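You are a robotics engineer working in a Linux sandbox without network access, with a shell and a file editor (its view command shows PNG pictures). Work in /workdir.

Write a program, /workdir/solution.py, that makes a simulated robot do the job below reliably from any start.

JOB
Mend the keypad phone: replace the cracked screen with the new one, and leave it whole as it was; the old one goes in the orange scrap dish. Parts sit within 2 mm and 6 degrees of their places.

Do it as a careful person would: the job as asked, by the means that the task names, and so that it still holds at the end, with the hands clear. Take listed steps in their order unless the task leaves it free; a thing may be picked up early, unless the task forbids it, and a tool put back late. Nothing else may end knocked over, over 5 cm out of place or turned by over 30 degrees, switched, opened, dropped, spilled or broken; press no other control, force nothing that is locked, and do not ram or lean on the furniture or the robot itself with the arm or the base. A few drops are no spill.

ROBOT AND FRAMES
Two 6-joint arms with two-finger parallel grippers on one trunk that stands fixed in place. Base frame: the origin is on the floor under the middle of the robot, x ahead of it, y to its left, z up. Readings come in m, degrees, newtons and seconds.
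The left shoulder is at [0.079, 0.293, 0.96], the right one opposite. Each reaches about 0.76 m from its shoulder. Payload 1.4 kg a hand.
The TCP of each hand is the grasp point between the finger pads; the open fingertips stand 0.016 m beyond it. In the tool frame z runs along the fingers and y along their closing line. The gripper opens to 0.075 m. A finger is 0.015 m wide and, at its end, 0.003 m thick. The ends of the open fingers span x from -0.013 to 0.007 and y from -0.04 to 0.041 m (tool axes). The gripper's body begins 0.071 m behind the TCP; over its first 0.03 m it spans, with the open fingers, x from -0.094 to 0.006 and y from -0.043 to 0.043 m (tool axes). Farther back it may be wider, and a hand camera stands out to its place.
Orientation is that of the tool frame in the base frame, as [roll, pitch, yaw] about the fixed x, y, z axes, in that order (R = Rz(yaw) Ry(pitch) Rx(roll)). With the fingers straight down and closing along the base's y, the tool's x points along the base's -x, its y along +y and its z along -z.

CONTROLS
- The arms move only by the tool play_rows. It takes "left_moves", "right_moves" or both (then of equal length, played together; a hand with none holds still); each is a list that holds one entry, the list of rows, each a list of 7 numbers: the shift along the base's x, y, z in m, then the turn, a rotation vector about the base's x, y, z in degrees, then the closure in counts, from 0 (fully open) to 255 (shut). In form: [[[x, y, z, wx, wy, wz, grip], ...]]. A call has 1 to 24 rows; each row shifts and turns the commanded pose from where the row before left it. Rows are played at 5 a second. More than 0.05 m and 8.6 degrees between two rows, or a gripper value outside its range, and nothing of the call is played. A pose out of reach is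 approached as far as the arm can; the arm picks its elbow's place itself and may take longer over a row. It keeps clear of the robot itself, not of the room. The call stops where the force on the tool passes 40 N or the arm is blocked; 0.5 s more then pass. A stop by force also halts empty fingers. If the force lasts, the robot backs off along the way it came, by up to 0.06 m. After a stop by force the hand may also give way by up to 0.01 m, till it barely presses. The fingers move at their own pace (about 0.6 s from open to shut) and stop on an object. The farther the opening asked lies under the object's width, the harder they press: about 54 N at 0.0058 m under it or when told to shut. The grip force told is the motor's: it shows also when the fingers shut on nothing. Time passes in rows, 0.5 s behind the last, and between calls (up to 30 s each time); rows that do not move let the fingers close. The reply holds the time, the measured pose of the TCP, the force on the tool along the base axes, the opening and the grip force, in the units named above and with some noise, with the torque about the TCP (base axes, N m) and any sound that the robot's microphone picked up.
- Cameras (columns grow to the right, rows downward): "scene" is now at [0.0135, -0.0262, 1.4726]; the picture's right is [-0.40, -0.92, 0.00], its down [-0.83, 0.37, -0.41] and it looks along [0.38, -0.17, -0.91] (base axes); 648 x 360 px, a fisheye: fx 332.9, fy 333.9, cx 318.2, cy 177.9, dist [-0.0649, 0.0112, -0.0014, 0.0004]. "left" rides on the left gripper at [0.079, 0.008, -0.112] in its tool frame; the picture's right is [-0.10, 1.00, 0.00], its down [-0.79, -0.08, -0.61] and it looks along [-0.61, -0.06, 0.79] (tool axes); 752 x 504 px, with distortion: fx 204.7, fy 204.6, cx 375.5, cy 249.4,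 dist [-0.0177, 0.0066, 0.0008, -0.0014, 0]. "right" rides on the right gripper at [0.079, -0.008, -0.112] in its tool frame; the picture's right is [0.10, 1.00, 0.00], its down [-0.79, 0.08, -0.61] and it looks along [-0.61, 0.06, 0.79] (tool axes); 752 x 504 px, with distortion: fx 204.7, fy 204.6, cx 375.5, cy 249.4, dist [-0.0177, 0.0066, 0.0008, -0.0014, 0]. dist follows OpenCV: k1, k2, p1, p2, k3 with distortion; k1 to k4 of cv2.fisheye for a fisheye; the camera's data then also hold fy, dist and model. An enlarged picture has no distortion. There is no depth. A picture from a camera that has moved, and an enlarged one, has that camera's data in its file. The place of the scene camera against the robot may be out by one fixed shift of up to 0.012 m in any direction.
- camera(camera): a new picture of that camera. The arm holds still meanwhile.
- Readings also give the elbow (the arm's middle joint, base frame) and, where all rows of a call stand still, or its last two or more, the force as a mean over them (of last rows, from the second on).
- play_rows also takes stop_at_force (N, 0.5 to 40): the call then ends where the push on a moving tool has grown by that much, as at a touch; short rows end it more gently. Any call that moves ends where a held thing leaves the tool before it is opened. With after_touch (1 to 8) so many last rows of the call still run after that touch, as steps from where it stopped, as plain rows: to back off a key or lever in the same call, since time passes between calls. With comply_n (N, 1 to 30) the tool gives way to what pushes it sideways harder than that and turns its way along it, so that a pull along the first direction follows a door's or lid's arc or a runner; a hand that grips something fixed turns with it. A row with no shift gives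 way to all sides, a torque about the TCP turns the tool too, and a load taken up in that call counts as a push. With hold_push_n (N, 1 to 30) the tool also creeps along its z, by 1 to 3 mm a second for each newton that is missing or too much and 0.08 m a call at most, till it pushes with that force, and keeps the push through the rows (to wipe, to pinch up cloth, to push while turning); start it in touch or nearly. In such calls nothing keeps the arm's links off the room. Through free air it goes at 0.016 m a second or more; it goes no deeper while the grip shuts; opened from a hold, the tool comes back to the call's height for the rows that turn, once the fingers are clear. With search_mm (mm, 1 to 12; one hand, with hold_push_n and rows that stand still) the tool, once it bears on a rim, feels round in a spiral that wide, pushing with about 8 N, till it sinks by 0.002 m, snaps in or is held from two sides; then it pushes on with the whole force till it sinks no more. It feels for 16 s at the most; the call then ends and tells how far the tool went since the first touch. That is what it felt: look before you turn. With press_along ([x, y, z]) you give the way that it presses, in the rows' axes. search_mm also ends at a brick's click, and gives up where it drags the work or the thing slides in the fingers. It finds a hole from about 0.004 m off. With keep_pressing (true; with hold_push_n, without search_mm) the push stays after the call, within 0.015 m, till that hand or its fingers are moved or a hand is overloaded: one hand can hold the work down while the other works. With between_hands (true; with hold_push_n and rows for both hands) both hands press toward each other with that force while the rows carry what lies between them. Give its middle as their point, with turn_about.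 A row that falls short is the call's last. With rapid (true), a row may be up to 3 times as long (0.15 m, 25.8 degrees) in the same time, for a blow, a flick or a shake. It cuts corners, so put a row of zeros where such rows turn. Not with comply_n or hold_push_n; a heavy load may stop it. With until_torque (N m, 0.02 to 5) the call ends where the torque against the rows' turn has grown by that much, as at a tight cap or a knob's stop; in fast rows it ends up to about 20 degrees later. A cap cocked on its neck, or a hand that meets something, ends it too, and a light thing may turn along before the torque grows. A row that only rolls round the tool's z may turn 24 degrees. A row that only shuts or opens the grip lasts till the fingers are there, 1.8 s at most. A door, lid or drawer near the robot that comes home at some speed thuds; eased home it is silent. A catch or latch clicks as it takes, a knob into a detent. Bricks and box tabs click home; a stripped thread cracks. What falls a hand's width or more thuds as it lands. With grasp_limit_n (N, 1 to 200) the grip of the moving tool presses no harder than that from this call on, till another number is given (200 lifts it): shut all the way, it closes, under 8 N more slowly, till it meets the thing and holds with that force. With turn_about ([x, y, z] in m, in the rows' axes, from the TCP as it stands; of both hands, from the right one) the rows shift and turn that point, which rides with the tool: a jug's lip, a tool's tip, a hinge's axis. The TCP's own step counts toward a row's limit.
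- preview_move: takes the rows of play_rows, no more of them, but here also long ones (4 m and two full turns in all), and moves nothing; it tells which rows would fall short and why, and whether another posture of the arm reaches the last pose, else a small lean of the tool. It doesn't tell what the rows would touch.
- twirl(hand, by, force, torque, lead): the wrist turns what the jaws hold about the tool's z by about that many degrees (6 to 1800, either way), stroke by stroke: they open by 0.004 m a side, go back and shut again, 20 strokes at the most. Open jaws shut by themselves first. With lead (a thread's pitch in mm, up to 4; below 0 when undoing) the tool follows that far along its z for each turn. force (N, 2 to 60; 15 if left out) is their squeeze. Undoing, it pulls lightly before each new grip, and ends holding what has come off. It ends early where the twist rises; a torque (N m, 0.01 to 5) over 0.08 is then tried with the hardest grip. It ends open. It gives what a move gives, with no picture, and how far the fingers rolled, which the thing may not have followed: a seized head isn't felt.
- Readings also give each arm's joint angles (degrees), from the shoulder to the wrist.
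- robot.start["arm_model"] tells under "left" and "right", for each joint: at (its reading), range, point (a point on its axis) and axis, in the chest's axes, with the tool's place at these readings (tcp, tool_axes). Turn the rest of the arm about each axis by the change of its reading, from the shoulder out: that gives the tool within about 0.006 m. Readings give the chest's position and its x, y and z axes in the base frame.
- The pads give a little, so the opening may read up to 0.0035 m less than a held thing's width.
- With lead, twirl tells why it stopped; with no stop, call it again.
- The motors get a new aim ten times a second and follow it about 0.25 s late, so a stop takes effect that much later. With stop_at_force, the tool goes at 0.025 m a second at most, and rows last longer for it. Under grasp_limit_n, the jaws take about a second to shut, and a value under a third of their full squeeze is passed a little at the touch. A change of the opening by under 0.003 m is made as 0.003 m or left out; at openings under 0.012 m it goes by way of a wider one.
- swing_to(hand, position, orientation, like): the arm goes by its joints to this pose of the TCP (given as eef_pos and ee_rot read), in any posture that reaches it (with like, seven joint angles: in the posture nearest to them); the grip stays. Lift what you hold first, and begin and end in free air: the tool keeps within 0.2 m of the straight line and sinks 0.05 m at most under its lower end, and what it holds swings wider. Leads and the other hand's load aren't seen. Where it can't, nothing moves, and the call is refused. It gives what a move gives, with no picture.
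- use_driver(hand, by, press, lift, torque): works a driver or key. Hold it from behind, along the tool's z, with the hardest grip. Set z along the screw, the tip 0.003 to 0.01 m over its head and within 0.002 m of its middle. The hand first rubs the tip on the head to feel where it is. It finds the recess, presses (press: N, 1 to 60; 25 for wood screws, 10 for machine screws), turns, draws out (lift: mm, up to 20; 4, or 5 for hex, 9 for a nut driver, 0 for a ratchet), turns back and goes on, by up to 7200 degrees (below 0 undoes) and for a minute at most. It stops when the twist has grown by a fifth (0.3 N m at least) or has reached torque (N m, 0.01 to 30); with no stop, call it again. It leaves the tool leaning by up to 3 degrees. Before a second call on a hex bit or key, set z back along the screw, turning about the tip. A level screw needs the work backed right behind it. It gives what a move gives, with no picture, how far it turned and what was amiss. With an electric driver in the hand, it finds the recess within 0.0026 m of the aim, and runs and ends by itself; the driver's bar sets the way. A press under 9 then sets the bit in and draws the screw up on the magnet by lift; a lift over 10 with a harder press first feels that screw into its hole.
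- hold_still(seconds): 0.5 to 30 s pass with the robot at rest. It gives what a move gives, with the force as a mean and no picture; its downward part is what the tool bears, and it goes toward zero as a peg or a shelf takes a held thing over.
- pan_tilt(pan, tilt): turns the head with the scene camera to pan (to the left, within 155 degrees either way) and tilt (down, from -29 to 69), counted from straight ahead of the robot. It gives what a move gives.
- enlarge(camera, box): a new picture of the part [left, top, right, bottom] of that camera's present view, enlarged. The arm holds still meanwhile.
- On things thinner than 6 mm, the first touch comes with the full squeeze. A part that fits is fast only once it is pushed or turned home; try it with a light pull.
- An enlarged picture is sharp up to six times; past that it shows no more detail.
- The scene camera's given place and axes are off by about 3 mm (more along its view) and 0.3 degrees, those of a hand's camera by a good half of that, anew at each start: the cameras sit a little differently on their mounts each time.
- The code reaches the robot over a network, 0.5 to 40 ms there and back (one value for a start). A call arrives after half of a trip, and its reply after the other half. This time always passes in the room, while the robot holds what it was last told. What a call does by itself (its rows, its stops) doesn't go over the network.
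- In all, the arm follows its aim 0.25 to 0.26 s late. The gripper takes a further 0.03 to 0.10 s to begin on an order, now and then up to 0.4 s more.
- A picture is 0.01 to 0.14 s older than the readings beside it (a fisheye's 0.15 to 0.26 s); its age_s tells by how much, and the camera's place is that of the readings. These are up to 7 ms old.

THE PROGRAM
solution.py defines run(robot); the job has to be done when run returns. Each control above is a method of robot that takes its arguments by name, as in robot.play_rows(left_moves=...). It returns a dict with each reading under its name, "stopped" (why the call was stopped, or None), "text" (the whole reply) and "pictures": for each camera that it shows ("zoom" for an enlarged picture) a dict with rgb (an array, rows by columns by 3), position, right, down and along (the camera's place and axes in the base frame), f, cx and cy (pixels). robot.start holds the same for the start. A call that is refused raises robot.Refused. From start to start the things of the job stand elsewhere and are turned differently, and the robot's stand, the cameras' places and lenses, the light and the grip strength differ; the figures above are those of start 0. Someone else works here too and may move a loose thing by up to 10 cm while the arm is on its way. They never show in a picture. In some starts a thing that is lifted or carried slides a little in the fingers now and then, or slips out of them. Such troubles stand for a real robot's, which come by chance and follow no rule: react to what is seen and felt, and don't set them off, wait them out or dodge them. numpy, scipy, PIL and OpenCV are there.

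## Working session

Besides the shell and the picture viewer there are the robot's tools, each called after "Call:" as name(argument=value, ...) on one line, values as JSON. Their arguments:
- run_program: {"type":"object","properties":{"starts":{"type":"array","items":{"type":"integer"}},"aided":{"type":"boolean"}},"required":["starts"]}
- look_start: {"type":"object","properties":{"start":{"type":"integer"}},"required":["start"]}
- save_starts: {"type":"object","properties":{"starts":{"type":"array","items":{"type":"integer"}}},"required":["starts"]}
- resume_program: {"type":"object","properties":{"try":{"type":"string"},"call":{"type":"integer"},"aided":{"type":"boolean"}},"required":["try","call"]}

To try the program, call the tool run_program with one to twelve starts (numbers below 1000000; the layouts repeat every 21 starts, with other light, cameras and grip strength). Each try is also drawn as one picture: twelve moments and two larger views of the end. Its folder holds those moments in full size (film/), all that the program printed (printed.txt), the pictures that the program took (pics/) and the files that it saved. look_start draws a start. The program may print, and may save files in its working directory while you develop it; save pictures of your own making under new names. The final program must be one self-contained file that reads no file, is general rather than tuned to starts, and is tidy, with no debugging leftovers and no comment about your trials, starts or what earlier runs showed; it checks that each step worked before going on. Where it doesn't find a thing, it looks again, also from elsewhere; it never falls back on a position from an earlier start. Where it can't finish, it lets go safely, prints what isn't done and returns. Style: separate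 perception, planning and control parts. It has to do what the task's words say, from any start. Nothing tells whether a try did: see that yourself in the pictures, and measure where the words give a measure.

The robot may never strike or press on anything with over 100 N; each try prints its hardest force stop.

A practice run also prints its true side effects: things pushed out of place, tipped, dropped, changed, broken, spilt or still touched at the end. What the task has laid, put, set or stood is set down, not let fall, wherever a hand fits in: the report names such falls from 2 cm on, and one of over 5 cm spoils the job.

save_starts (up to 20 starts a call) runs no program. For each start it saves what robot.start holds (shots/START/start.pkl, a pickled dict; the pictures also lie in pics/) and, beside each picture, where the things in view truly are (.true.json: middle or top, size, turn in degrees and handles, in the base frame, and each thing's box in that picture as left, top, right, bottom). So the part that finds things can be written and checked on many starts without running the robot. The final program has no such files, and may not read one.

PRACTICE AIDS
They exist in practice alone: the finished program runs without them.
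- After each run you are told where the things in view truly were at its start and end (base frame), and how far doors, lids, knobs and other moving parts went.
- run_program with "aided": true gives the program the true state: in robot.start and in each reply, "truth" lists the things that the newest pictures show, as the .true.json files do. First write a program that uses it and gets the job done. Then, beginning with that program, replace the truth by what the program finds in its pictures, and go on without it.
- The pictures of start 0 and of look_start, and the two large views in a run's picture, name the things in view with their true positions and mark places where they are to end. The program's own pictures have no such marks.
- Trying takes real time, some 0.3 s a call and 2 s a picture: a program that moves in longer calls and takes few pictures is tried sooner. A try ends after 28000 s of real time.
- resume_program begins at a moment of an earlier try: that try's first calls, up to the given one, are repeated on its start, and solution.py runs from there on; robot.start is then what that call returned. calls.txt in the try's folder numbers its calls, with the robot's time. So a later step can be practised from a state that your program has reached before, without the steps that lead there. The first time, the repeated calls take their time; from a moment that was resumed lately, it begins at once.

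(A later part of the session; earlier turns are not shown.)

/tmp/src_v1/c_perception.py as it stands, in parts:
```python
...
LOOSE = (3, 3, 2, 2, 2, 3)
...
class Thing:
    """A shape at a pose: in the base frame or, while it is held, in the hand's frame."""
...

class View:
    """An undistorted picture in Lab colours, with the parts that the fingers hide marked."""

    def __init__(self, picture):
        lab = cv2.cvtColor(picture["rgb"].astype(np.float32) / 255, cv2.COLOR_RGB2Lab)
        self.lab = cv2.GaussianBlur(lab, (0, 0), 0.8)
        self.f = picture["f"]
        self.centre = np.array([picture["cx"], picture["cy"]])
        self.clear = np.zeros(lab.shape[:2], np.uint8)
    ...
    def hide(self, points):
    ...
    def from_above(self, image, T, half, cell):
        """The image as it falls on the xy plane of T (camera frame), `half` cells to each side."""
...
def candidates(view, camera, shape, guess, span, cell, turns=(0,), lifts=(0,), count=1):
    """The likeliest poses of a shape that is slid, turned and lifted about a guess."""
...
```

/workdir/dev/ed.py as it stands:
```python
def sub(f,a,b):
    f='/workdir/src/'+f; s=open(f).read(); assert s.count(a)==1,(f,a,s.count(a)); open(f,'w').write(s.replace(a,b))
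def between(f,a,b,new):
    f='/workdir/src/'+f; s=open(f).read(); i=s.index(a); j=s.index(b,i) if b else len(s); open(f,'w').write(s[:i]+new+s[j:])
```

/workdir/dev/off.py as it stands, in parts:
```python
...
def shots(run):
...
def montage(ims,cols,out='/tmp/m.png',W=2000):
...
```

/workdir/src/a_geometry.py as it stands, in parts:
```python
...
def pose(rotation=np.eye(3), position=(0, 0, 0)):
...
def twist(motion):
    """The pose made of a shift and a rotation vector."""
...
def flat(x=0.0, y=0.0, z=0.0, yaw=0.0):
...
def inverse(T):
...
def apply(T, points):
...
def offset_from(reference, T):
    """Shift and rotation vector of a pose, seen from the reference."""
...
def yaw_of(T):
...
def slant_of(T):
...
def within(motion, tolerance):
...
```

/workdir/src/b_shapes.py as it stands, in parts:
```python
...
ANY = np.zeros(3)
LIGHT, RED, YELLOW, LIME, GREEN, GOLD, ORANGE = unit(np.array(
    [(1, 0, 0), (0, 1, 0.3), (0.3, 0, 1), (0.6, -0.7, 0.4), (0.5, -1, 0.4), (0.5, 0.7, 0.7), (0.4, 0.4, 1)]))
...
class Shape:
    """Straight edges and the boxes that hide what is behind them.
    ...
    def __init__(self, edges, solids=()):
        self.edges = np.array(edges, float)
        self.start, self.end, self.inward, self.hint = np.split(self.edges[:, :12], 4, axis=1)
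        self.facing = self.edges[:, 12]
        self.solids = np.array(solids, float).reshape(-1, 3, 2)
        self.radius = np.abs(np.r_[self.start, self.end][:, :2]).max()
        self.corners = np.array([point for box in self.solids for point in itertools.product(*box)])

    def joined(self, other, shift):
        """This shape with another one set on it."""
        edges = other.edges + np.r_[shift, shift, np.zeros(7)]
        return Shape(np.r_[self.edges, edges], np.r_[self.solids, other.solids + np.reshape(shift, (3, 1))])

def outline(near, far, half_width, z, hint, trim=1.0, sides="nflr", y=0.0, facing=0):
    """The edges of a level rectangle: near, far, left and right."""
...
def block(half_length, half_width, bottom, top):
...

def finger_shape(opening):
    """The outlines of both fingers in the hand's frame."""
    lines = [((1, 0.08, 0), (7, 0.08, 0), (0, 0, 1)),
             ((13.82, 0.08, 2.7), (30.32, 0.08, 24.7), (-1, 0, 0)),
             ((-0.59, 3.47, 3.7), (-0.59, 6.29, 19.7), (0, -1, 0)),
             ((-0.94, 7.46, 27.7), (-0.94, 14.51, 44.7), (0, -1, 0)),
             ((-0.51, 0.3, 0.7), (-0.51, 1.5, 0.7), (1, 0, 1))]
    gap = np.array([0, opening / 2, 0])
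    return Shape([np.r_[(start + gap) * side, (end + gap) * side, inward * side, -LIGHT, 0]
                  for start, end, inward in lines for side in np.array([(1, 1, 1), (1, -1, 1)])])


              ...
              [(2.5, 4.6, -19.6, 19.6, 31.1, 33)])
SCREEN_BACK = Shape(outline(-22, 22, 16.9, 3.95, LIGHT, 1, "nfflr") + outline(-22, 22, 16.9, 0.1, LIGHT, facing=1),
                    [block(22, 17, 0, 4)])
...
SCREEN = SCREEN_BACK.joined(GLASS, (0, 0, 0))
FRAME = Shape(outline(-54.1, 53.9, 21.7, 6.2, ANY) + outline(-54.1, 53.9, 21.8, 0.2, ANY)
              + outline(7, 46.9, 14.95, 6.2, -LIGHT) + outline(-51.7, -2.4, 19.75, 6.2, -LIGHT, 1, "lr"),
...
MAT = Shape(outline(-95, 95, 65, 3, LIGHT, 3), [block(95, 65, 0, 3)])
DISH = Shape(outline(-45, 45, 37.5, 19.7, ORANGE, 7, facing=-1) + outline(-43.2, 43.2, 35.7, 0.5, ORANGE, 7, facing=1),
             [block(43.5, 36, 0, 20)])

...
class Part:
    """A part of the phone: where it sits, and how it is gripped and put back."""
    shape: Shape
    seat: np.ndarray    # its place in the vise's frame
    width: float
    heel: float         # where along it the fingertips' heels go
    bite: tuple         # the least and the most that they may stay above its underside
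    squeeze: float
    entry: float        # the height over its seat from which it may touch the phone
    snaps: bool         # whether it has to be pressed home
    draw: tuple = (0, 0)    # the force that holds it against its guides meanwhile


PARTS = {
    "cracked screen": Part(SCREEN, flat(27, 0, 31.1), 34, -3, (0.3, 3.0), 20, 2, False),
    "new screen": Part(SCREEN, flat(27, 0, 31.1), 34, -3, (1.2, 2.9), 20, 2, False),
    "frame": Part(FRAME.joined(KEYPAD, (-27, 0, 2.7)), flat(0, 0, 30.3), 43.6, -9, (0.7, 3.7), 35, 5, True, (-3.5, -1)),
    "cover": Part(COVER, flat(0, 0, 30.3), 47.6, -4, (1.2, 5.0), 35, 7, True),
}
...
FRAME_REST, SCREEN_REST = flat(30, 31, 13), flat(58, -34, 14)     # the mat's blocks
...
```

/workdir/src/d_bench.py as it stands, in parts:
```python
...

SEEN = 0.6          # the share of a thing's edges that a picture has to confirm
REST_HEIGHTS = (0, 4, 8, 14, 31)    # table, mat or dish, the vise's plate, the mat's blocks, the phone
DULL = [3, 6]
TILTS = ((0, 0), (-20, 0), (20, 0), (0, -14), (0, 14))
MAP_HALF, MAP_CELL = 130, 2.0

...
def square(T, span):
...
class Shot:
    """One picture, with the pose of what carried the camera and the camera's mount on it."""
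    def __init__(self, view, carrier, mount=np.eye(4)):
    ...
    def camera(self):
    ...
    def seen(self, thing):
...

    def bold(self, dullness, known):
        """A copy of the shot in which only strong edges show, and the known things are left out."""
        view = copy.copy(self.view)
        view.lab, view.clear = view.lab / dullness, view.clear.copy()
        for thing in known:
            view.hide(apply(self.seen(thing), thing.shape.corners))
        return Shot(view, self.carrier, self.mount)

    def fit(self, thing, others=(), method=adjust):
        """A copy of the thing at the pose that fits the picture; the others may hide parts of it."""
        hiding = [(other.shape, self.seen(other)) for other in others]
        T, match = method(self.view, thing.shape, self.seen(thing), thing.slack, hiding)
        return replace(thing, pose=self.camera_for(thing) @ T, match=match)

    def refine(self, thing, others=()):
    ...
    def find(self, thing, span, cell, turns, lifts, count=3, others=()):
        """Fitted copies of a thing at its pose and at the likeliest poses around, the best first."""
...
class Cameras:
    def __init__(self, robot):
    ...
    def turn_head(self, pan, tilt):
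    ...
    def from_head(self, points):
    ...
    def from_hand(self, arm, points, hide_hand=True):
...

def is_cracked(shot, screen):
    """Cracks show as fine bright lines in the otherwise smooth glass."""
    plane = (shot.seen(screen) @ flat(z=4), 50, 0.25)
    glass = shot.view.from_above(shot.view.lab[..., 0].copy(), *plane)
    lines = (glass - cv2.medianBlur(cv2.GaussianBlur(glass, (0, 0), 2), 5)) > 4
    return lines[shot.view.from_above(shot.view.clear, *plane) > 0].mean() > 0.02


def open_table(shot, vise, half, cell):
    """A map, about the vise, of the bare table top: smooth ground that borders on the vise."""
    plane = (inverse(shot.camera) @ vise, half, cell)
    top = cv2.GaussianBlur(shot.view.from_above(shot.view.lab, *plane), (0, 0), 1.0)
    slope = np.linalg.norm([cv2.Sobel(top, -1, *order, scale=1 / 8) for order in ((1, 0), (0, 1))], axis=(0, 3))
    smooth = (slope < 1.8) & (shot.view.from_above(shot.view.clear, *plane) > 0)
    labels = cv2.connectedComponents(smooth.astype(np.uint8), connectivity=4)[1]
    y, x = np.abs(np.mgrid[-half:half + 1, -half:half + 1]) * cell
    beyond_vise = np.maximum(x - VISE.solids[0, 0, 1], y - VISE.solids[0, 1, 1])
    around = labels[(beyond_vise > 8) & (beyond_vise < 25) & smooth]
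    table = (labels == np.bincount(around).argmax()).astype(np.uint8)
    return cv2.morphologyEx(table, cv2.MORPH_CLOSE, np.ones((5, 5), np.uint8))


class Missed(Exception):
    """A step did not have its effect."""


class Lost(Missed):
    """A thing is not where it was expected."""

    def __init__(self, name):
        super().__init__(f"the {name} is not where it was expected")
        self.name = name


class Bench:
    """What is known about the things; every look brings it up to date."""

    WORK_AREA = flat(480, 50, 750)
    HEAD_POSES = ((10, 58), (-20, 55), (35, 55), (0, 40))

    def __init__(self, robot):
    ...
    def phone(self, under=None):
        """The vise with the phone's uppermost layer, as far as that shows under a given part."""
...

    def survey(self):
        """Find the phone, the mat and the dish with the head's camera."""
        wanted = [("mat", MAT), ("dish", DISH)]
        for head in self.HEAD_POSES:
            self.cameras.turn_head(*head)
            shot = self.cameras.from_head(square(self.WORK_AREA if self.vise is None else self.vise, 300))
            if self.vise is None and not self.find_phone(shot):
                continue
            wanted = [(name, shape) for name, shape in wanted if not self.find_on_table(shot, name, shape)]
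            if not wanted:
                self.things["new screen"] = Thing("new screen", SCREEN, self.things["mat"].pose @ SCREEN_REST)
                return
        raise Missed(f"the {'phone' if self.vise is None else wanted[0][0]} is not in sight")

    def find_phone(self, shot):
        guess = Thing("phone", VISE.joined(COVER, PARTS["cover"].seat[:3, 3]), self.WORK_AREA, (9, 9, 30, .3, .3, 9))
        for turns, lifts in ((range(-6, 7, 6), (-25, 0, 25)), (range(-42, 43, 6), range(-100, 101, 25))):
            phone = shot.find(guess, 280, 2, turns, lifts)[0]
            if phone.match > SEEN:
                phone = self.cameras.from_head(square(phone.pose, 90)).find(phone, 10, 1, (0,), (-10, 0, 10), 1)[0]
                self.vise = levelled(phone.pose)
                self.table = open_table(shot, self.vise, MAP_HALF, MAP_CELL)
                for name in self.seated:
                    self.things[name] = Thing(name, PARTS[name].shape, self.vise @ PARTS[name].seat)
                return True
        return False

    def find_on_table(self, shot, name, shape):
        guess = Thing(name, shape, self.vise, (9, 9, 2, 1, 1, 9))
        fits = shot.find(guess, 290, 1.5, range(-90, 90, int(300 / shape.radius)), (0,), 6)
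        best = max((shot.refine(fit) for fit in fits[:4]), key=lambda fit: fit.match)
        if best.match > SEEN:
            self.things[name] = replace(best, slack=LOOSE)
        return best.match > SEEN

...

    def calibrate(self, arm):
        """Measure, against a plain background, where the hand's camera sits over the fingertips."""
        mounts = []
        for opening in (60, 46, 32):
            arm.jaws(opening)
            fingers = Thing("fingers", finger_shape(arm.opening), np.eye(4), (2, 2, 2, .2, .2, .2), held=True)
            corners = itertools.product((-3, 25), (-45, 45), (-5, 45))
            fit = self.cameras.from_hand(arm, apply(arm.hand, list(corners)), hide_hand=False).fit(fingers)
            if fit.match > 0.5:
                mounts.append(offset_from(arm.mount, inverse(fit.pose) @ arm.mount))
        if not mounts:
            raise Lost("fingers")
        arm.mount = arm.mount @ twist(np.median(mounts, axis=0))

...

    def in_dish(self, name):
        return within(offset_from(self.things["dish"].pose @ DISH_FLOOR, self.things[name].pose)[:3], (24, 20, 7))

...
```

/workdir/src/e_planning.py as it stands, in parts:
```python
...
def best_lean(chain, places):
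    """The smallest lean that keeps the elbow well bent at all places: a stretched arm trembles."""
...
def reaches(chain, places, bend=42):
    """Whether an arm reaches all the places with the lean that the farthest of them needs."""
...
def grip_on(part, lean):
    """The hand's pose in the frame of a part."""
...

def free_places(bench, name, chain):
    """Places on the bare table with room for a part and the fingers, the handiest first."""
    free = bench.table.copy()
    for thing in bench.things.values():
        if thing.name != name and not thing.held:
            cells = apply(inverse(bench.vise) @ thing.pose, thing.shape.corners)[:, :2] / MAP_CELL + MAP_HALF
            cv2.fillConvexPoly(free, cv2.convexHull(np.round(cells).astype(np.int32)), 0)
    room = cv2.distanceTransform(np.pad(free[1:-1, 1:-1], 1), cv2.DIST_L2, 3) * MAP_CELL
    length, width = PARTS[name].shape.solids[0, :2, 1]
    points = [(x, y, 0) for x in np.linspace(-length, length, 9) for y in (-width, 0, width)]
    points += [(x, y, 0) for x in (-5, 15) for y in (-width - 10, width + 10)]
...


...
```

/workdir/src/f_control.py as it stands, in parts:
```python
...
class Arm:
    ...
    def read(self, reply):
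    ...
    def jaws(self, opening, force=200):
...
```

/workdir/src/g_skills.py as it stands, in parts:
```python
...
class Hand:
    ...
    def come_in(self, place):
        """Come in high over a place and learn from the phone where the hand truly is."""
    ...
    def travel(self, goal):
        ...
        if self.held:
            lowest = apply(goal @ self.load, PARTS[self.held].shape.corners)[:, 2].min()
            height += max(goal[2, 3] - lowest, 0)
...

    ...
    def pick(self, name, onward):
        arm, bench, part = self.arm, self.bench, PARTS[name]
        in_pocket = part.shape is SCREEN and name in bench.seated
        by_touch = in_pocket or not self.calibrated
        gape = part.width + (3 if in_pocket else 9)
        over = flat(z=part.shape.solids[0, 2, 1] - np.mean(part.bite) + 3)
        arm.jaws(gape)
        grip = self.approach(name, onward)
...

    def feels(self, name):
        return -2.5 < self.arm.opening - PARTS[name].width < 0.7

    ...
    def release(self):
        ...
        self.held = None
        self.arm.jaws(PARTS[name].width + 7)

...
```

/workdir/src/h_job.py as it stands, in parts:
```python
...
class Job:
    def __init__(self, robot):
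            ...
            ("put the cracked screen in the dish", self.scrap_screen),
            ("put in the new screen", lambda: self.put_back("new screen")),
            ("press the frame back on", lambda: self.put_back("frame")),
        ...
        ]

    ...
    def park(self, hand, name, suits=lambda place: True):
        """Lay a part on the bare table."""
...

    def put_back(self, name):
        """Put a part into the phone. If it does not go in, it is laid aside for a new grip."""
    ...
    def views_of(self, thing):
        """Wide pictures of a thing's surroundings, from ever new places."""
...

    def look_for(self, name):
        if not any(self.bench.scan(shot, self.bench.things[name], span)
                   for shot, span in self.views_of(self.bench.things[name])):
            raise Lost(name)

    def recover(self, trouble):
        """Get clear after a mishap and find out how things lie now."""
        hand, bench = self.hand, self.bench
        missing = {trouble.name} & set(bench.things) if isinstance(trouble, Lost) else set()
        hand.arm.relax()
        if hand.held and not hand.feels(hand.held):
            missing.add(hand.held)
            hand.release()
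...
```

```bash
cd /workdir; for r in 053_start40 054_start43 055_start54; do echo "=== $r"; n=$(grep -n "held thing left" runs/$r/log.txt | head -1 | cut -d: -f1); sed -n "$((n-8)),$((n+8))p" runs/$r/log.txt | cut -c1-170; done; python3 - <<'EOF'
exec(open('/workdir/dev/off.py').read())
ims=[]
for r,c in (('053_start40',105),('054_start43',108),('055_start54',83)):
    M=[m for m in shots(r) if m['call']>c][:3]
    for m in M:
        im=cv2.imread(f"/workdir/runs/{r}/v{m['call']:03d}.jpg")[:,:,::-1]; ims.append(im)
montage(ims,3,W=1800)
EOF
```

```text
=== 053_start40
[35] touch cover [ 1.28 -1.23  2.57 -0.27 -0.24  0.18]
[39] == take off the frame None
[49] grip frame 42.6 2.52 2.89 0.95
[60] touch frame [ 1.02 -0.88  2.58  0.16 -0.44  0.11]
[64] == put the cracked screen in the dish None
[74] grip cracked screen 33.0 1.35 0.98 0.7
[82] touch cracked screen [ 1.11  0.28  0.57 -0.19 -0.24  0.01]
[101] grip cracked screen 33.0 1.16 0.73 0.97
[105] Trouble: stopped in row 13 (right hand): the held thing left the tool; the commanded pose is now the measured one.
[109] == put the cracked screen in the dish None
[120] grip cracked screen 33.0 1.34 1.34 0.86
[129] touch cracked screen [-1.02  0.62 -0.37  0.07  0.13 -0.07]
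[133] == put in the new screen None
[147] grip new screen 33.0 2.06 3.0 0.82
[154]   seen [-0.28 -0.75 -0.05 -0.04  0.37 -0.32] [ -2.68   2.45 -30.79] 0.74
[158] slide 2
[159]   seen [-0.55 -0.28  0.05  1.22 -1.75  0.5 ] [ -1.45   1.89 -34.35] 0.83
=== 054_start43
[41] == take off the frame None
[54] grip frame 42.8 2.42 2.57 0.96
[65] touch frame [ 0.26 -0.06 -0.19  0.02  0.33  0.07]
[69] == put the cracked screen in the dish None
[79] grip cracked screen 33.1 1.23 0.88 0.96
[88] touch cracked screen [ 1.05 -0.07  0.44  0.03 -0.13  0.07]
[92] == put in the new screen None
[104] grip new screen 33.1 1.89 2.11 0.97
[108] Trouble: stopped in row 9 (left hand): the held thing left the tool; the commanded pose is now the measured one.
[119] == put in the new screen None
[124] Trouble: the new screen is not where it was expected.
[132] == put in the new screen None
[137] Trouble: the new screen is not where it was expected.
[145] == put in the new screen None
[150] Trouble: the new screen is not where it was expected.
[158] == put in the new screen None
[163] Trouble: the new screen is not where it was expected.
=== 055_start54
[17] == take off the cover None
[29] grip cover 46.9 2.6 2.82 0.97
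[39] touch cover [ 1.99  0.65  1.04  0.45 -0.53  0.  ]
[43] == take off the frame None
[54] grip frame 42.7 1.58 1.87 0.95
[66] touch frame [-2.3  -0.18 -1.15 -0.19  0.7   0.16]
[70] == put the cracked screen in the dish None
[80] grip cracked screen 33.1 1.15 0.94 0.97
[83] Trouble: stopped in row 7 (left hand): the held thing left the tool; the commanded pose is now the measured one.
[87] == put the cracked screen in the dish None
[101] grip cracked screen 33.1 2.36 2.99 0.97
[111] touch cracked screen [-0.23  0.75 -0.37  0.25 -0.08  0.16]
[115] == put in the new screen None
[129] grip new screen 33.1 0.23 0.8 0.96
[136] grip new screen 33.1 0.31 0.09 0.95
[144] grip new screen 33.1 0.84 0.9 0.96
[153] grip new screen 33.1 1.63 1.78 0.96
```

View /tmp/m.png

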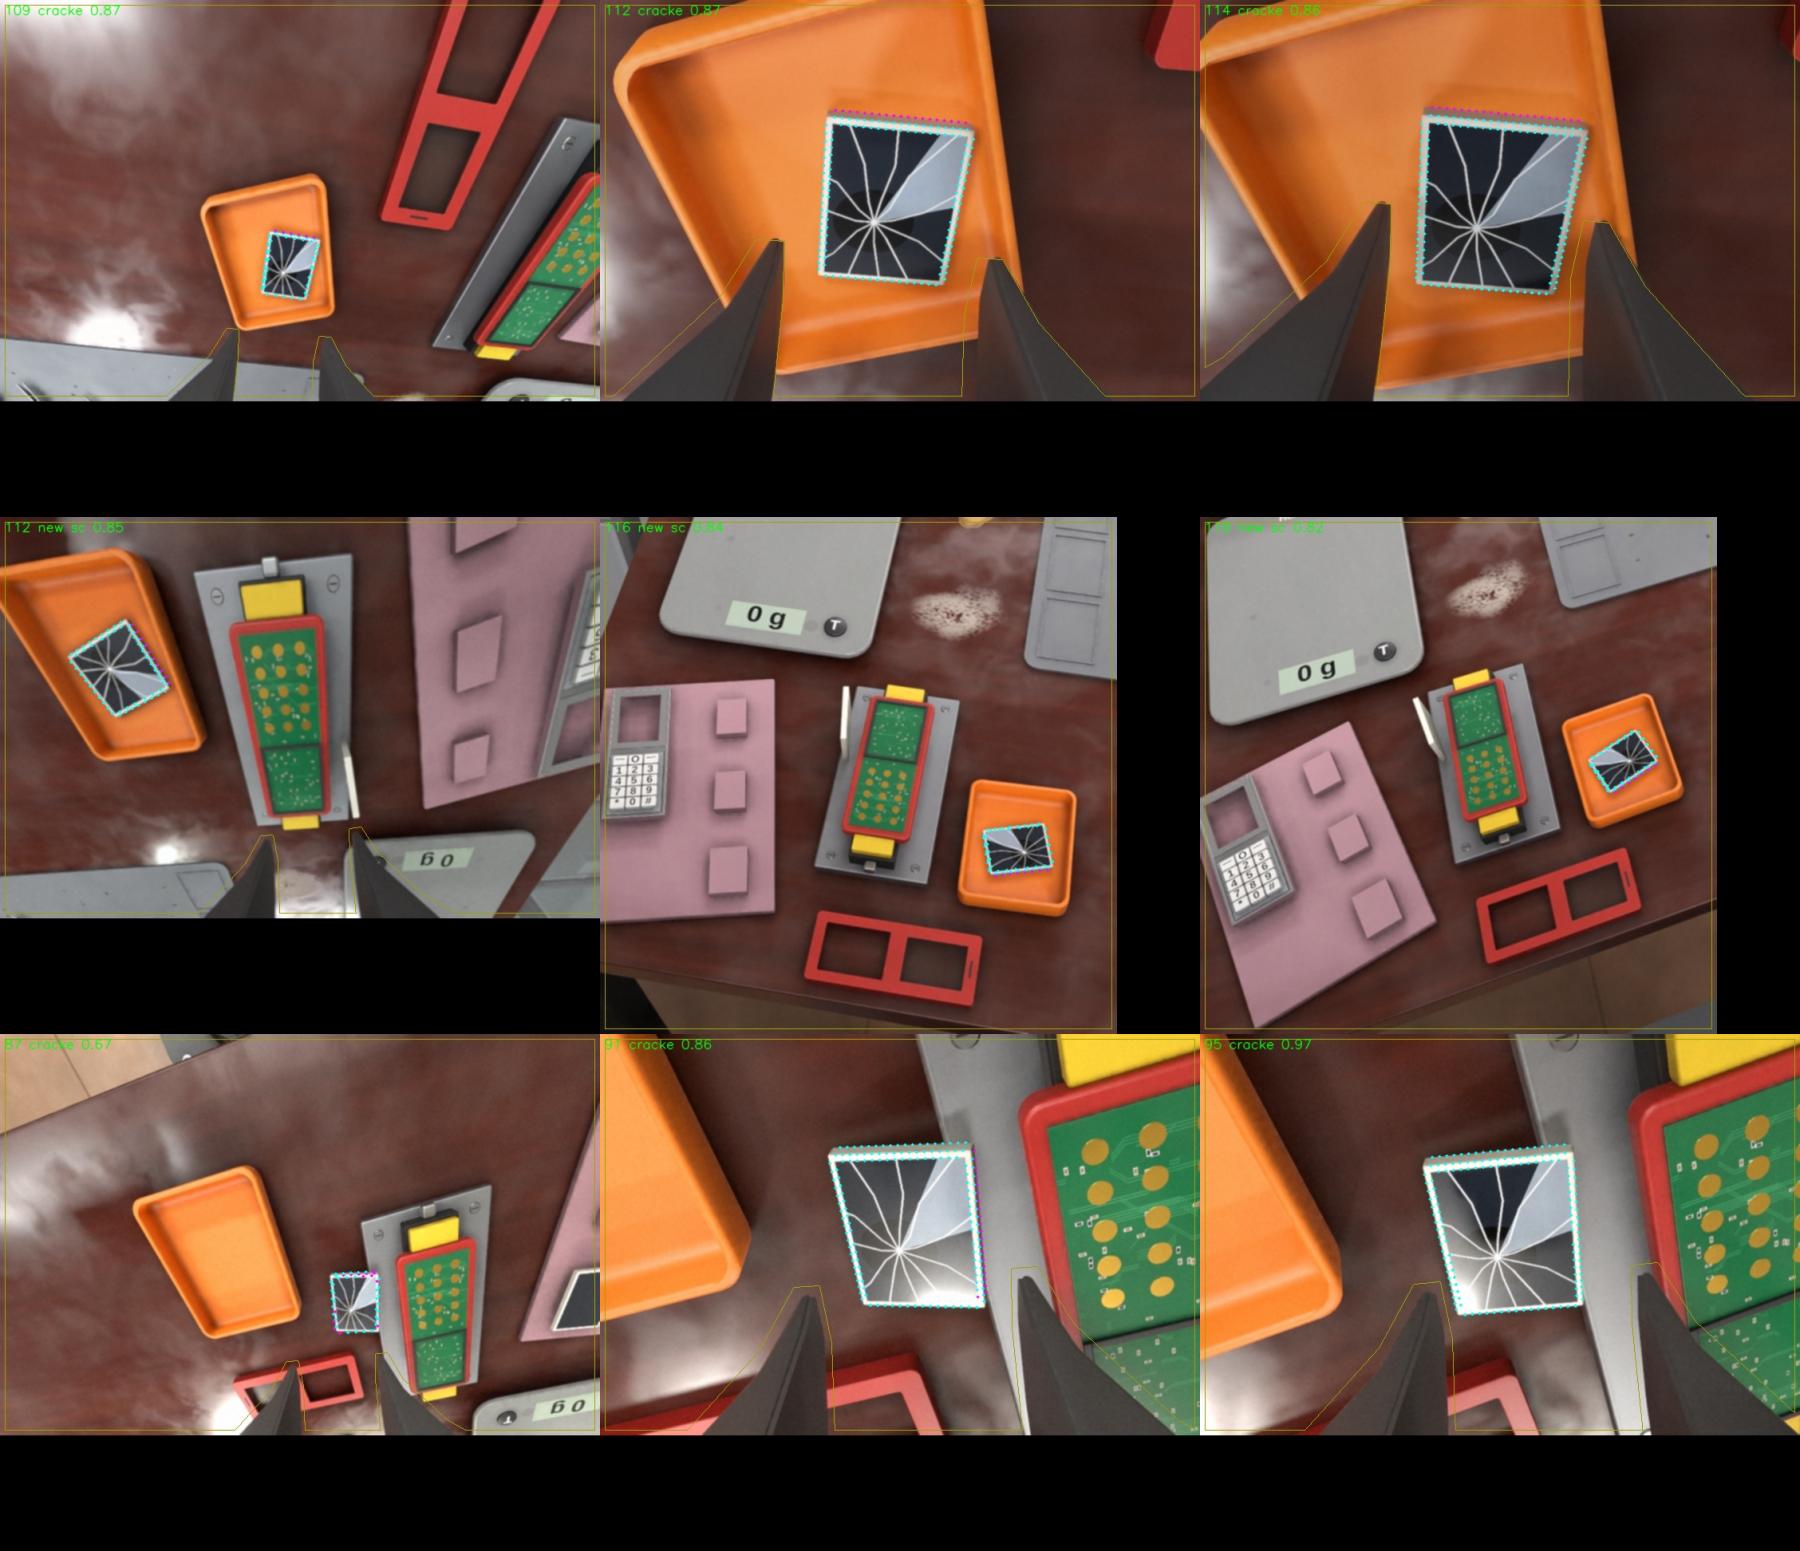

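```bash
cd /workdir; cp -r src dev/old/v2; python3 - <<'EOF'
exec(open('/workdir/dev/ed.py').read())
# ---- shapes
sub('b_shapes.py','''        self.corners = np.array([point for box in self.solids for point in itertools.product(*box)])
''','''        self.corners = np.array([point for box in self.solids for point in itertools.product(*box)])

    @property
    def size(self):
        return np.ptp(self.solids[0], axis=1)
''')
sub('b_shapes.py','''def finger_shape(opening):''','''def screen_shape(half_length, half_width, face_up=True):
    edges = (outline(-half_length, half_length, half_width - 0.1, 3.95, LIGHT, 1, "nfflr")
             + outline(-half_length, half_length, half_width - 0.1, 0.1, LIGHT, facing=1))
    glass = (outline(1.5 - half_length, 0, half_width - 1.6, 4.2, -LIGHT, 1, "nlr")
             + outline(0, half_length - 1.5, half_width - 1.6, 4.2, ANY, 1, "lr"))
    return Shape(edges + glass if face_up else edges, [block(half_length, half_width, 0, 4)])


def finger_shape(opening):''')
between('b_shapes.py','SCREEN_BACK = Shape(','FRAME = Shape(','''SCREEN, SCREEN_BACK = screen_shape(22, 17), screen_shape(22, 17, face_up=False)
CROSSWISE = {SCREEN: screen_shape(17, 22), SCREEN_BACK: screen_shape(17, 22, face_up=False)}
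GLASS = Shape(outline(-20.5, 20.5, 15.4, 4.2, -LIGHT), [block(20, 15, 0, 4)])
''')
sub('b_shapes.py','''             [block(43.5, 36, 0, 20)])''','''             [wall for x, y in ((-43.5, -36), (40.5, 33))
              for wall in ((x, x + 3, -36, 36, 0, 20), (-43.5, 43.5, y, y + 3, 0, 20))])''')
sub('b_shapes.py','''    width: float
''','')
sub('b_shapes.py','flat(27, 0, 31.1), 34, -3, (0.3','flat(27, 0, 31.1), -3, (0.3')
sub('b_shapes.py','flat(27, 0, 31.1), 34, -3, (1.2','flat(27, 0, 31.1), -3, (1.2')
sub('b_shapes.py','43.6, -9','-9'); sub('b_shapes.py','47.6, -4','-4')
# ---- bench
between('d_bench.py','REST_HEIGHTS =','MAP_HALF','''REST_HEIGHTS = (0, 7, 14, 31)   # the table, the vise's plate, the mat's blocks, the phone
TILTS = ((0, 0), (-20, 0), (20, 0), (0, -14), (0, 14))
''')
between('d_bench.py','    def bold(self','    def fit(self','''    def dulled(self, factor, without=()):
        """A copy of the shot in which only strong edges show, and some things are left out."""
        view = copy.copy(self.view)
        view.lab, view.clear = view.lab / factor, view.clear.copy()
        for thing in without:
            view.hide(apply(self.seen(thing), thing.shape.corners))
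        return Shot(view, self.carrier, self.mount)

    def face_of(self, thing, image, half, cell):
        """An image of this shot as it falls on the middle of a thing's top."""
        return self.view.from_above(image, self.seen(thing) @ flat(z=thing.shape.size[2]), half, cell)

''')
between('d_bench.py','def is_cracked','def open_table','''def is_cracked(shot, screen):
    """Cracks show as fine bright lines in the otherwise smooth glass."""
    glass = shot.face_of(screen, shot.view.lab[..., 0].copy(), 50, 0.25)
    lines = (glass - cv2.medianBlur(cv2.GaussianBlur(glass, (0, 0), 2), 5)) > 4
    return lines[shot.face_of(screen, shot.view.clear, 50, 0.25) > 0].mean() > 0.02


def is_colourless(shot, thing):
    return np.linalg.norm(shot.face_of(thing, shot.view.lab, 7, 2)[..., 1:], axis=2).mean() < 20


def scan_table(shot, thing, span):
    """The best fit for a thing that lies flat somewhere about its pose."""
    turns = range(-90, 90, int(300 / thing.shape.radius))
    fits = shot.find(replace(thing, slack=(9, 9, 2, 1, 1, 9)), span, 1.5, turns, (0,), 6)
    return max((shot.refine(fit) for fit in fits[:4]), key=lambda fit: fit.match)


def scan_for_part(shot, name, last, table, span, known):
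    """The best fit for a part that may lie askew on something and, if it is a screen, on its face."""
    def merit(fit):
        shown = shot.face_of(fit, masked.view.clear, 7, 2).mean() > 0.7
        if not shown or shape is SCREEN and not is_colourless(shot, fit):
            return 0.0
        return fit.match - 0.15 * (fit.shape is SCREEN_BACK) - 0.002 * slant_of(fit.pose)

    shape = PARTS[name].shape
    if shape is SCREEN:
        dullness, turns, looks = 6, range(-90, 90, 9), [(GLASS, SCREEN), (SCREEN_BACK, SCREEN_BACK)]
    else:
        dullness, turns, looks = 3, range(-180, 180, 5), [(shape, shape)]
    bold, masked = shot.dulled(dullness), shot.dulled(dullness, known)
    start = flat(*last[:2, 3], table, yaw_of(last))
    fits = [bold.fit(Thing(name, fine, T @ twist((0, 0, 0, *tilt, 0)), (6, 6, 4, 10, 8, 6)))
            for rough, fine in looks
            for T in [last] + candidates(masked.view, shot.camera, rough, start, span, 2, turns, REST_HEIGHTS, 10)
            for tilt in TILTS]
    best = max((bold.refine(fit) for fit in sorted(fits, key=merit)[-6:]), key=merit)
    return replace(best, match=merit(best))


''')
between('d_bench.py','    def survey(self):','    def find_phone','''    def survey(self):
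        """Find the phone, the mat and the dish with the head's camera."""
        for head in self.HEAD_POSES:
            self.cameras.turn_head(*head)
            shot = self.cameras.from_head(square(self.WORK_AREA if self.vise is None else self.vise, 300))
            if self.vise is None and not self.find_phone(shot):
                continue
            for name, shape in (("mat", MAT), ("dish", DISH)):
                if name not in self.things:
                    self.accept(scan_table(shot, Thing(name, shape, self.vise), 290))
            if "mat" in self.things and "dish" in self.things:
                self.things["new screen"] = Thing("new screen", SCREEN, self.things["mat"].pose @ SCREEN_REST)
                return
        raise Missed("the phone, the mat or the dish is not in sight")

''')
between('d_bench.py','    def find_on_table','    def calibrate','''    def accept(self, fit):
        if fit.match > SEEN:
            self.things[fit.name] = replace(fit, slack=LOOSE)
        return fit.match > SEEN

    def scan(self, shot, name, span):
        """The best fit for a thing in a wide picture of the place where it was last."""
        if name not in PARTS:
            return scan_table(shot, self.things[name], span)
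        known = [other for other in self.things.values()
                 if other.name in PARTS and other.name not in (name, *self.seated) and not other.held]
        return scan_for_part(shot, name, self.things[name].pose, self.vise[2, 3], span, known)

''')
EOF
rm -f /tmp/fix_*; time OMP_NUM_THREADS=1 python3 dev/t29.py 060 0,1,2
```

```text
 0 cra|ok  0.84 F 14 -65 3 0 0 -9          |ok  0.90 F 17 -65 -1 1 0 -9         |ok  0.87 F 12 -67 5 0 1 -9          
 0 new|ok  0.87 F 28 55 15 7 1 -12         |ok  0.90 F 29 55 13 12 1 -11        |ok  0.88 F 38 56 1 13 -1 -11        
 1 cra|BAD 0.24 B 94 56 31 -5 6 -89        |BAD 0.51 B -58 -18 9 16 -13 -89     |BAD 0.55 B -114 76 31 -1 1 -76      
 1 new|ok  0.72 B 12 63 3 3 -1 -9          |ok  0.72 B 16 64 -2 1 0 -9          |ok  0.67 B 15 63 -2 1 0 -9          
 2 cra|ok  0.73 B -1 -65 6 -15 -2 -10      |ok  0.75 B -5 -59 6 -13 0 -2        |ok  0.71 B -6 -61 6 -13 0 -2        
 2 new|ok  0.93 F 36 77 3 0 -1 1           |ok  0.95 F 34 79 1 0 0 0            |ok  0.94 F 34 76 1 0 0 0            
 3 cra|ok  0.76 F 1 -81 8 28 -2 4          |ok  0.68 F -14 -82 30 33 2 4        |ok  0.67 F -5 -82 14 31 1 4         
 3 new|BAD 0.60 B 28 51 11 -17 1 1         |ok  0.80 F 33 53 0 -16 -1 1         |ok  0.80 F 28 49 6 -17 0 1          
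 4 cra|ok  0.71 F 25 -54 6 14 -1 2         |BAD 0.72 B 26 -52 5 16 -1 3         |BAD 0.75 B 29 -57 0 15 -1 2         
 4 new|ok  0.45 F 35 33 8 0 -3 -1          |BAD 0.55 B -118 110 32 -1 4 -88     |BAD 0.52 B -105 112 7 -1 1 -89      
 5 cra|ok  0.96 F -6 -66 2 -1 0 -11        |BAD 0.78 B -15 -63 11 0 1 -10       |BAD 0.78 B -15 -67 6 0 0 -11        
 5 new|ok  0.92 F 16 77 4 1 -1 -3          |ok  0.94 F 14 78 0 0 -1 -3          |ok  0.93 F 12 74 -1 0 0 -3          
 6 cra|ok  0.94 F -9 -159 22 0 0 -31       |ok  0.87 F -14 -158 30 0 2 -31      |ok  0.86 F -12 -159 30 0 1 -31      
 6 new|ok  0.94 F 13 80 16 1 0 -5          |ok  0.89 F 23 84 1 2 -2 -5          |ok  0.87 F 6 74 29 -1 1 -5          
 7 cra|ok  0.67 B -1 -48 2 19 -1 1         |ok  0.73 B 2 -46 -1 18 -1 0         |ok  0.74 B 0 -48 0 18 -1 0          
 7 new|ok  0.77 F 13 42 12 -6 -1 -12       |ok  0.70 F 20 45 0 -5 -2 -12        |ok  0.67 F 14 40 7 -6 -1 -12        
 8 cra|ok  0.78 B -6 -62 7 0 -2 -5         |ok  0.78 B -9 -58 8 0 -1 -6         |ok  0.75 B -4 -61 1 0 -3 -6         
 8 new|ok  0.65 B 17 40 6 -18 1 18         |ok  0.53 B 21 43 -1 -19 2 18        |ok  0.47 B 22 39 0 -20 2 18         
 9 cra|BAD 0.54 B 14 0 7 -4 0 83           |ok  0.79 F -59 0 32 0 -10 0         |ok  0.79 F -60 -4 32 0 -11 0        
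 9 new|ok  0.91 F 32 60 3 1 -1 -1          |ok  0.95 F 32 60 1 0 0 0            |ok  0.93 F 30 56 4 0 0 0            
10 cra|ok  0.67 F 1 2 31 -1 -3 -8          |ok  0.93 F 3 -2 33 0 -3 -8          |ok  0.92 F 0 0 34 1 -3 -8           
10 new|ok  0.81 F 15 43 12 -6 0 2          |ok  0.86 F 21 44 0 -5 -1 2          |ok  0.87 F 21 45 0 -5 -1 2          
11 cra|BAD 0.31 F -41 -1 49 2 16 2         |ok  0.89 F -6 0 33 0 -3 -1          |ok  0.88 F -5 1 32 1 -3 -1          
11 new|BAD 0.48 B 4 45 31 -16 1 84         |ok  0.78 B 27 59 -1 0 0 0           |ok  0.76 B 27 59 -1 1 0 0           
real	0m55.090s
user	1m44.415s
sys	0m0.420s
```

```bash
cd /workdir; python3 - <<'EOF'
exec(open('/workdir/dev/ed.py').read())
between('d_bench.py','def is_colourless','def scan_table','''def colour_of(shot, thing):
    """The typical lightness and the mean strength of colour of a thing's top."""
    top = shot.face_of(thing, shot.view.lab, 7, 2)
    return np.median(top[..., 0]), np.linalg.norm(top[..., 1:], axis=2).mean()


''')
between('d_bench.py','    def merit(fit):','def open_table','''    def merit(fit):
        shown = shot.face_of(fit, masked.view.clear, 7, 2).mean() > 0.7
        if not shown or shape is SCREEN and colour_of(shot, fit)[1] > 20:
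            return 0.0
        return fit.match - 0.1 * (fit.shape is SCREEN_BACK) - 0.002 * slant_of(fit.pose)

    def right_way_up(fit):
        return replace(fit, shape=SCREEN_BACK if shape is SCREEN and colour_of(shot, fit)[0] > 72 else shape)

    shape = PARTS[name].shape
    if shape is SCREEN:
        dullness, turns, looks = 6, range(-90, 90, 9), [(GLASS, SCREEN), (SCREEN_BACK, SCREEN_BACK)]
    else:
        dullness, turns, looks = 3, range(-180, 180, 5), [(shape, shape)]
    bold, masked = shot.dulled(dullness), shot.dulled(dullness, known)
    start = flat(*last[:2, 3], table, yaw_of(last))
    fits = [bold.fit(Thing(name, fine, T @ twist((0, 0, 0, *tilt, 0)), (6, 6, 4, 10, 8, 6)))
            for rough, fine in looks
            for T in [last] + candidates(masked.view, shot.camera, rough, start, span, 2, turns, REST_HEIGHTS, 10)
            for tilt in TILTS]
    best = max((bold.refine(right_way_up(fit)) for fit in sorted(fits, key=merit)[-10:]), key=merit)
    return replace(best, match=merit(best))


''')
EOF
rm -f /tmp/fix_*; time OMP_NUM_THREADS=1 python3 dev/t29.py 060 0,1,2,3 | cut -c1-160
```

```text
 0 cra|ok  0.84 F 14 -65 3 0 0 -9          |ok  0.90 F 17 -65 -1 1 0 -9         |ok  0.87 F 12 -67 5 0 1 -9          |ok  0.81 F 17 -66 0 2 -2 -8         
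 0 new|ok  0.87 F 28 55 16 10 0 -11        |ok  0.90 F 29 55 14 12 1 -11        |ok  0.88 F 38 56 2 13 -1 -11        |BAD 0.84 F 17 49 30 6 0 -12         
 1 cra|BAD 0.30 F 94 56 31 -5 6 -89        |BAD 0.54 F -58 -18 9 16 -14 -89     |BAD 0.52 F -114 77 29 -4 6 -75      |BAD 0.58 F -72 -22 32 1 -6 -90      
 1 new|ok  0.77 B 12 63 3 4 -1 -8          |ok  0.77 B 16 64 -2 1 0 -9          |ok  0.72 B 15 63 -2 1 0 -9          |ok  0.73 B 11 61 4 0 2 -9           
 2 cra|ok  0.78 B -1 -65 6 -15 -2 -10      |ok  0.80 B -3 -59 1 -12 -1 -2       |ok  0.76 B -6 -61 6 -13 0 -2        |ok  0.73 B -6 -60 7 -7 -2 -2        
 2 new|ok  0.93 F 36 77 3 0 -1 1           |ok  0.95 F 34 79 1 0 0 0            |ok  0.94 F 34 76 0 0 0 0            |ok  0.83 F 33 75 2 -2 -3 -1         
 3 cra|ok  0.76 F 1 -81 8 28 -2 4          |ok  0.68 F -14 -82 30 33 2 4        |ok  0.67 F -5 -82 14 31 1 4         |BAD 0.50 F -76 -24 31 -13 10 -88    
 3 new|ok  0.82 F 30 51 8 -16 0 1          |ok  0.80 F 33 53 0 -16 -1 1         |ok  0.80 F 28 49 6 -17 0 1          |BAD 0.55 F -63 -20 9 2 2 -90        
 4 cra|ok  0.71 F 25 -54 6 14 -1 2         |ok  0.84 F 27 -52 4 16 -1 3         |ok  0.86 F 29 -57 0 15 -1 2         |BAD 0.78 F 7 -62 30 7 0 0           
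 4 new|ok  0.45 F 35 33 8 0 -3 -1          |BAD 0.54 B -104 117 7 0 -2 -90      |BAD 0.61 B -119 103 32 1 5 -88      |BAD 0.51 F -73 -28 33 16 -15 -90    
 5 cra|ok  0.96 F -6 -66 2 -1 0 -11        |ok  0.94 F -15 -63 11 -1 1 -11      |ok  0.93 F -15 -67 6 1 0 -10        |BAD 0.80 F -21 -67 15 -5 -1 -12     
 5 new|ok  0.92 F 16 77 4 1 -1 -3          |ok  0.94 F 14 78 0 0 -1 -3          |ok  0.93 F 12 74 -1 0 0 -3          |ok  0.83 F 13 74 -1 3 -3 -3         
 6 cra|ok  0.94 F -9 -159 23 0 0 -31       |ok  0.87 F -14 -158 29 0 2 -31      |ok  0.86 F -12 -159 30 0 1 -31      |ok  0.81 F -11 -158 30 0 -3 -30     
 6 new|ok  0.94 F 13 80 16 1 0 -5          |ok  0.89 F 23 84 1 2 -2 -5          |ok  0.87 F 6 74 29 -1 1 -5          |ok  0.84 F 6 75 31 -1 -1 -5         
 7 cra|ok  0.72 B -1 -48 2 19 -1 1         |ok  0.78 B 2 -46 -1 18 -1 0         |ok  0.79 B 0 -48 0 17 -1 -1         |ok  0.70 B -11 -50 15 14 0 -1       
 7 new|ok  0.77 F 13 42 12 -6 -1 -12       |ok  0.71 F 21 45 0 -5 -2 -12        |ok  0.67 F 14 40 7 -6 -1 -12        |ok  0.52 F 21 43 0 -5 -4 -13        
 8 cra|ok  0.83 B -6 -62 7 0 -2 -5         |ok  0.83 B -9 -58 8 0 -1 -6         |ok  0.80 B -4 -61 1 0 -3 -6         |ok  0.74 B -3 -60 0 0 -3 -7         
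 8 new|ok  0.70 B 17 40 6 -18 1 18         |ok  0.58 B 21 43 -1 -19 2 18        |ok  0.53 B 23 40 -1 -18 2 19        |BAD 0.54 F -68 -24 30 3 1 -89       
 9 cra|BAD 0.59 B 14 0 7 -4 0 83           |ok  0.79 F -59 0 32 0 -10 0         |ok  0.79 F -60 -4 32 0 -11 0        |ok  0.81 F -60 -3 33 0 -13 0        
 9 new|ok  0.91 F 32 60 3 1 -1 -1          |ok  0.95 F 32 60 1 0 0 0            |ok  0.93 F 30 56 4 0 0 0            |ok  0.84 F 28 56 7 -1 -3 -1         
10 cra|ok  0.67 F 1 2 31 -1 -3 -8          |ok  0.93 F 3 -2 33 0 -3 -8          |ok  0.92 F 0 0 34 1 -3 -8           |ok  0.82 F 3 0 31 -1 -7 -9          
10 new|ok  0.81 F 16 43 11 -5 0 2          |ok  0.86 F 21 44 1 -4 -1 2          |ok  0.87 F 21 45 0 -5 -1 2          |ok  0.72 F 20 46 1 -3 -1 3          
11 cra|BAD 0.40 F -38 1 47 -20 8 -2        |ok  0.89 F -6 0 33 0 -3 -1          |ok  0.88 F -5 1 32 1 -3 -1          |ok  0.83 F -4 1 31 0 -6 -1          
11 new|BAD 0.53 B 4 45 31 -16 1 84         |ok  0.83 B 27 59 -1 0 0 0           |ok  0.81 B 27 59 -1 0 0 0           |ok  0.70 B 27 60 0 0 -1 0           
real	1m36.614s
user	3m3.645s
sys	0m0.492s
```

```bash
cd /workdir; grep -n "width\|PARTS\[" src/[e-h]*.py | cut -c1-150; python3 - <<'EOF'
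exec(open('/workdir/dev/ed.py').read())
sub('d_bench.py','''    def accept(self, fit):
        if fit.match > SEEN:
            self.things[fit.name] = replace(fit, slack=LOOSE)
        return fit.match > SEEN
''','''    def accept(self, fit):
        """Note a thing where a search has found it, if the fit is good enough."""
        if fit.match > FOUND:
            self.things[fit.name] = replace(fit, slack=LOOSE)
        return fit.match > FOUND
''')
sub('d_bench.py','''SEEN = 0.6          # the share of a thing's edges that a picture has to confirm
''','''SEEN, FOUND = 0.6, 0.64         # the match that a thing needs at its known place, and in a search
''')
sub('d_bench.py','''    def in_dish(self, name):''','''    def in_pocket(self, name):
        return PARTS[name].shape is SCREEN and within(
            offset_from(self.vise @ PARTS[name].seat, self.things[name].pose)[:3], 3)

    def in_dish(self, name):''')
sub('e_planning.py','''def free_places(''','''def crowding(bench, name, points):
    """How deep, taken together, points lie in the things around a part."""
    depth = 0
    for thing in [bench.phone(), *bench.things.values()]:
        if thing.name != name and not thing.held:
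            local, solids = apply(inverse(thing.pose), points)[:, None], thing.shape.solids
            depth += np.minimum(local - solids[..., 0], solids[..., 1] - local).min(axis=2).clip(0, 2).sum()
    return depth


def handiest_side(bench, name, chain):
    """A loose screen, described from the side where the fingers have most room to come at it."""
    def cost(side):
        hand = side.pose @ grip_on(PARTS[name], best_lean(chain, [side.pose]))
        fingers = [(x, way * (side.shape.size[1] / 2 + y), z) for way in (1, -1)
                   for x, y, z in itertools.product((0, 6, 12), (1, 3, 5, 7), range(0, 40, 4))]
        return (crowding(bench, name, apply(hand, fingers)) + 4 * (side.shape not in CROSSWISE)
                + 0.01 * abs(yaw_of(side.pose)) + 500 * (not reaches(chain, [side.pose], 35)))

    screen = lengthwise(bench.things[name])
    return min((replace(screen, shape=CROSSWISE[screen.shape] if turn % 180 else screen.shape,
                        pose=screen.pose @ flat(yaw=turn)) for turn in (0, 90, 180, 270)), key=cost)


def free_places(''')
sub('e_planning.py','length, width = PARTS[name].shape.solids[0, :2, 1]','length, width, _ = bench.things[name].shape.size / 2')
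sub('c_perception.py','''class View:''','''def lengthwise(thing):
    """A thing in its usual frame, also if it is a screen that was described crosswise."""
    for shape, crosswise in CROSSWISE.items():
        if thing.shape is crosswise:
            return replace(thing, shape=shape, pose=thing.pose @ flat(yaw=90))
    return thing


class View:''')
sub('d_bench.py','scan_for_part(shot, name, self.things[name].pose,','scan_for_part(shot, name, lengthwise(self.things[name]).pose,')
sub('g_skills.py','''        in_pocket = part.shape is SCREEN and name in bench.seated
        by_touch = in_pocket or not self.calibrated
        gape = part.width + (3 if in_pocket else 9)
        over = flat(z=part.shape.solids[0, 2, 1] - np.mean(part.bite) + 3)
''','''        _, width, height = bench.things[name].shape.size
        by_touch = bench.in_pocket(name) or not self.calibrated
        gape = width + (3 if bench.in_pocket(name) else 9)
        over = flat(z=height - np.mean(part.bite) + 3)
''')
sub('g_skills.py','self.arm.opening - PARTS[name].width','self.arm.opening - self.bench.things[name].shape.size[1]')
sub('g_skills.py','self.arm.jaws(PARTS[name].width + 7)','self.arm.jaws(things[name].shape.size[1] + 7)')
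sub('g_skills.py','apply(goal @ self.load, PARTS[self.held].shape.corners)','apply(goal @ self.load, self.bench.things[self.held].shape.corners)')
between('h_job.py','    def look_for(','    def recover','''    def look_for(self, name):
        """Search for a thing; for a part, also look from close by how it can be taken."""
        bench, hand = self.bench, self.hand
        if not any(bench.accept(bench.scan(shot, name, span)) for shot, span in self.views_of(bench.things[name])):
            raise Lost(name)
        if name in PARTS and not hand.held:
            hand.come_in(bench.things[name].pose)
            bench.accept(bench.scan(bench.cameras.from_hand(hand.arm, square(bench.things[name].pose, 90)), name, 40))
            if PARTS[name].shape is SCREEN:
                bench.things[name] = handiest_side(bench, name, hand.arm.chain)

''')
sub('h_job.py','''            ("put in the new screen", lambda: self.put_back("new screen")),''','''            ("put in the new screen", self.fit_screen),''')
sub('h_job.py','''    def put_back(self, name):''','''    def fit_screen(self):
        """Put in the new screen. If it can only be taken crosswise, it is first laid on the open table."""
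        name, bench, chain = "new screen", self.bench, self.left.arm.chain
        if lengthwise(bench.things[name]).shape is SCREEN_BACK:
            raise Lost(name, "lies on its face")
        if bench.things[name].shape is not SCREEN:
            self.park(self.hand, name, lambda spot: reaches(chain, [spot @ flat(yaw=90), bench.vise]))
            bench.things[name] = lengthwise(bench.things[name])
        self.put_back(name)

    def put_back(self, name):''')
sub('d_bench.py','''    def __init__(self, name):
        super().__init__(f"the {name} is not where it was expected")''','''    def __init__(self, name, how="is not where it was expected"):
        super().__init__(f"the {name} {how}")''')
EOF
```

```text
src/e_planning.py:72:    length, width = PARTS[name].shape.solids[0, :2, 1]
src/e_planning.py:73:    points = [(x, y, 0) for x in np.linspace(-length, length, 9) for y in (-width, 0, width)]
src/e_planning.py:74:    points += [(x, y, 0) for x in (-5, 15) for y in (-width - 10, width + 10)]
src/g_skills.py:49:            lowest = apply(goal @ self.load, PARTS[self.held].shape.corners)[:, 2].min()
src/g_skills.py:75:            grip = grip_on(PARTS[name], best_lean(arm.chain, [bench.things[name].pose, onward]))
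src/g_skills.py:83:        arm, bench, part = self.arm, self.bench, PARTS[name]
src/g_skills.py:86:        gape = part.width + (3 if in_pocket else 9)
src/g_skills.py:113:        return -2.5 < self.arm.opening - PARTS[name].width < 0.7
src/g_skills.py:134:        self.arm.jaws(PARTS[name].width + 7)
src/g_skills.py:189:        goal = raised(place, PARTS[self.held].entry + 3)
src/g_skills.py:231:            arm.shift_aim(arm.bearing(seat, self.load, force, PARTS[self.held].draw), 15)
src/g_skills.py:240:        seat = bench.vise @ PARTS[name].seat
src/g_skills.py:244:            if self.snap_on(seat) if PARTS[name].snaps else self.lay_in(seat):
src/h_job.py:82:        if not self.take(self.left, name, self.bench.vise @ PARTS[name].seat).insert():
```

```bash
cd /workdir; tail -5 runs/053_start40/printed.txt; sed -n 104,107p runs/053_start40/calls.txt | cut -c1-200; cat > solution.py <<'EOF'
def run(robot):
    robot.hold_still(seconds=1)
EOF
```

```text
[105] Trouble: stopped in row 13 (right hand): the held thing left the tool; the commanded pose is now the measured one.
[231] The phone is mended.
104 171.9 s play_rows
105 176.1 s play_rows
106 177.0 s play_rows
107 178.2 s play_rows
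```

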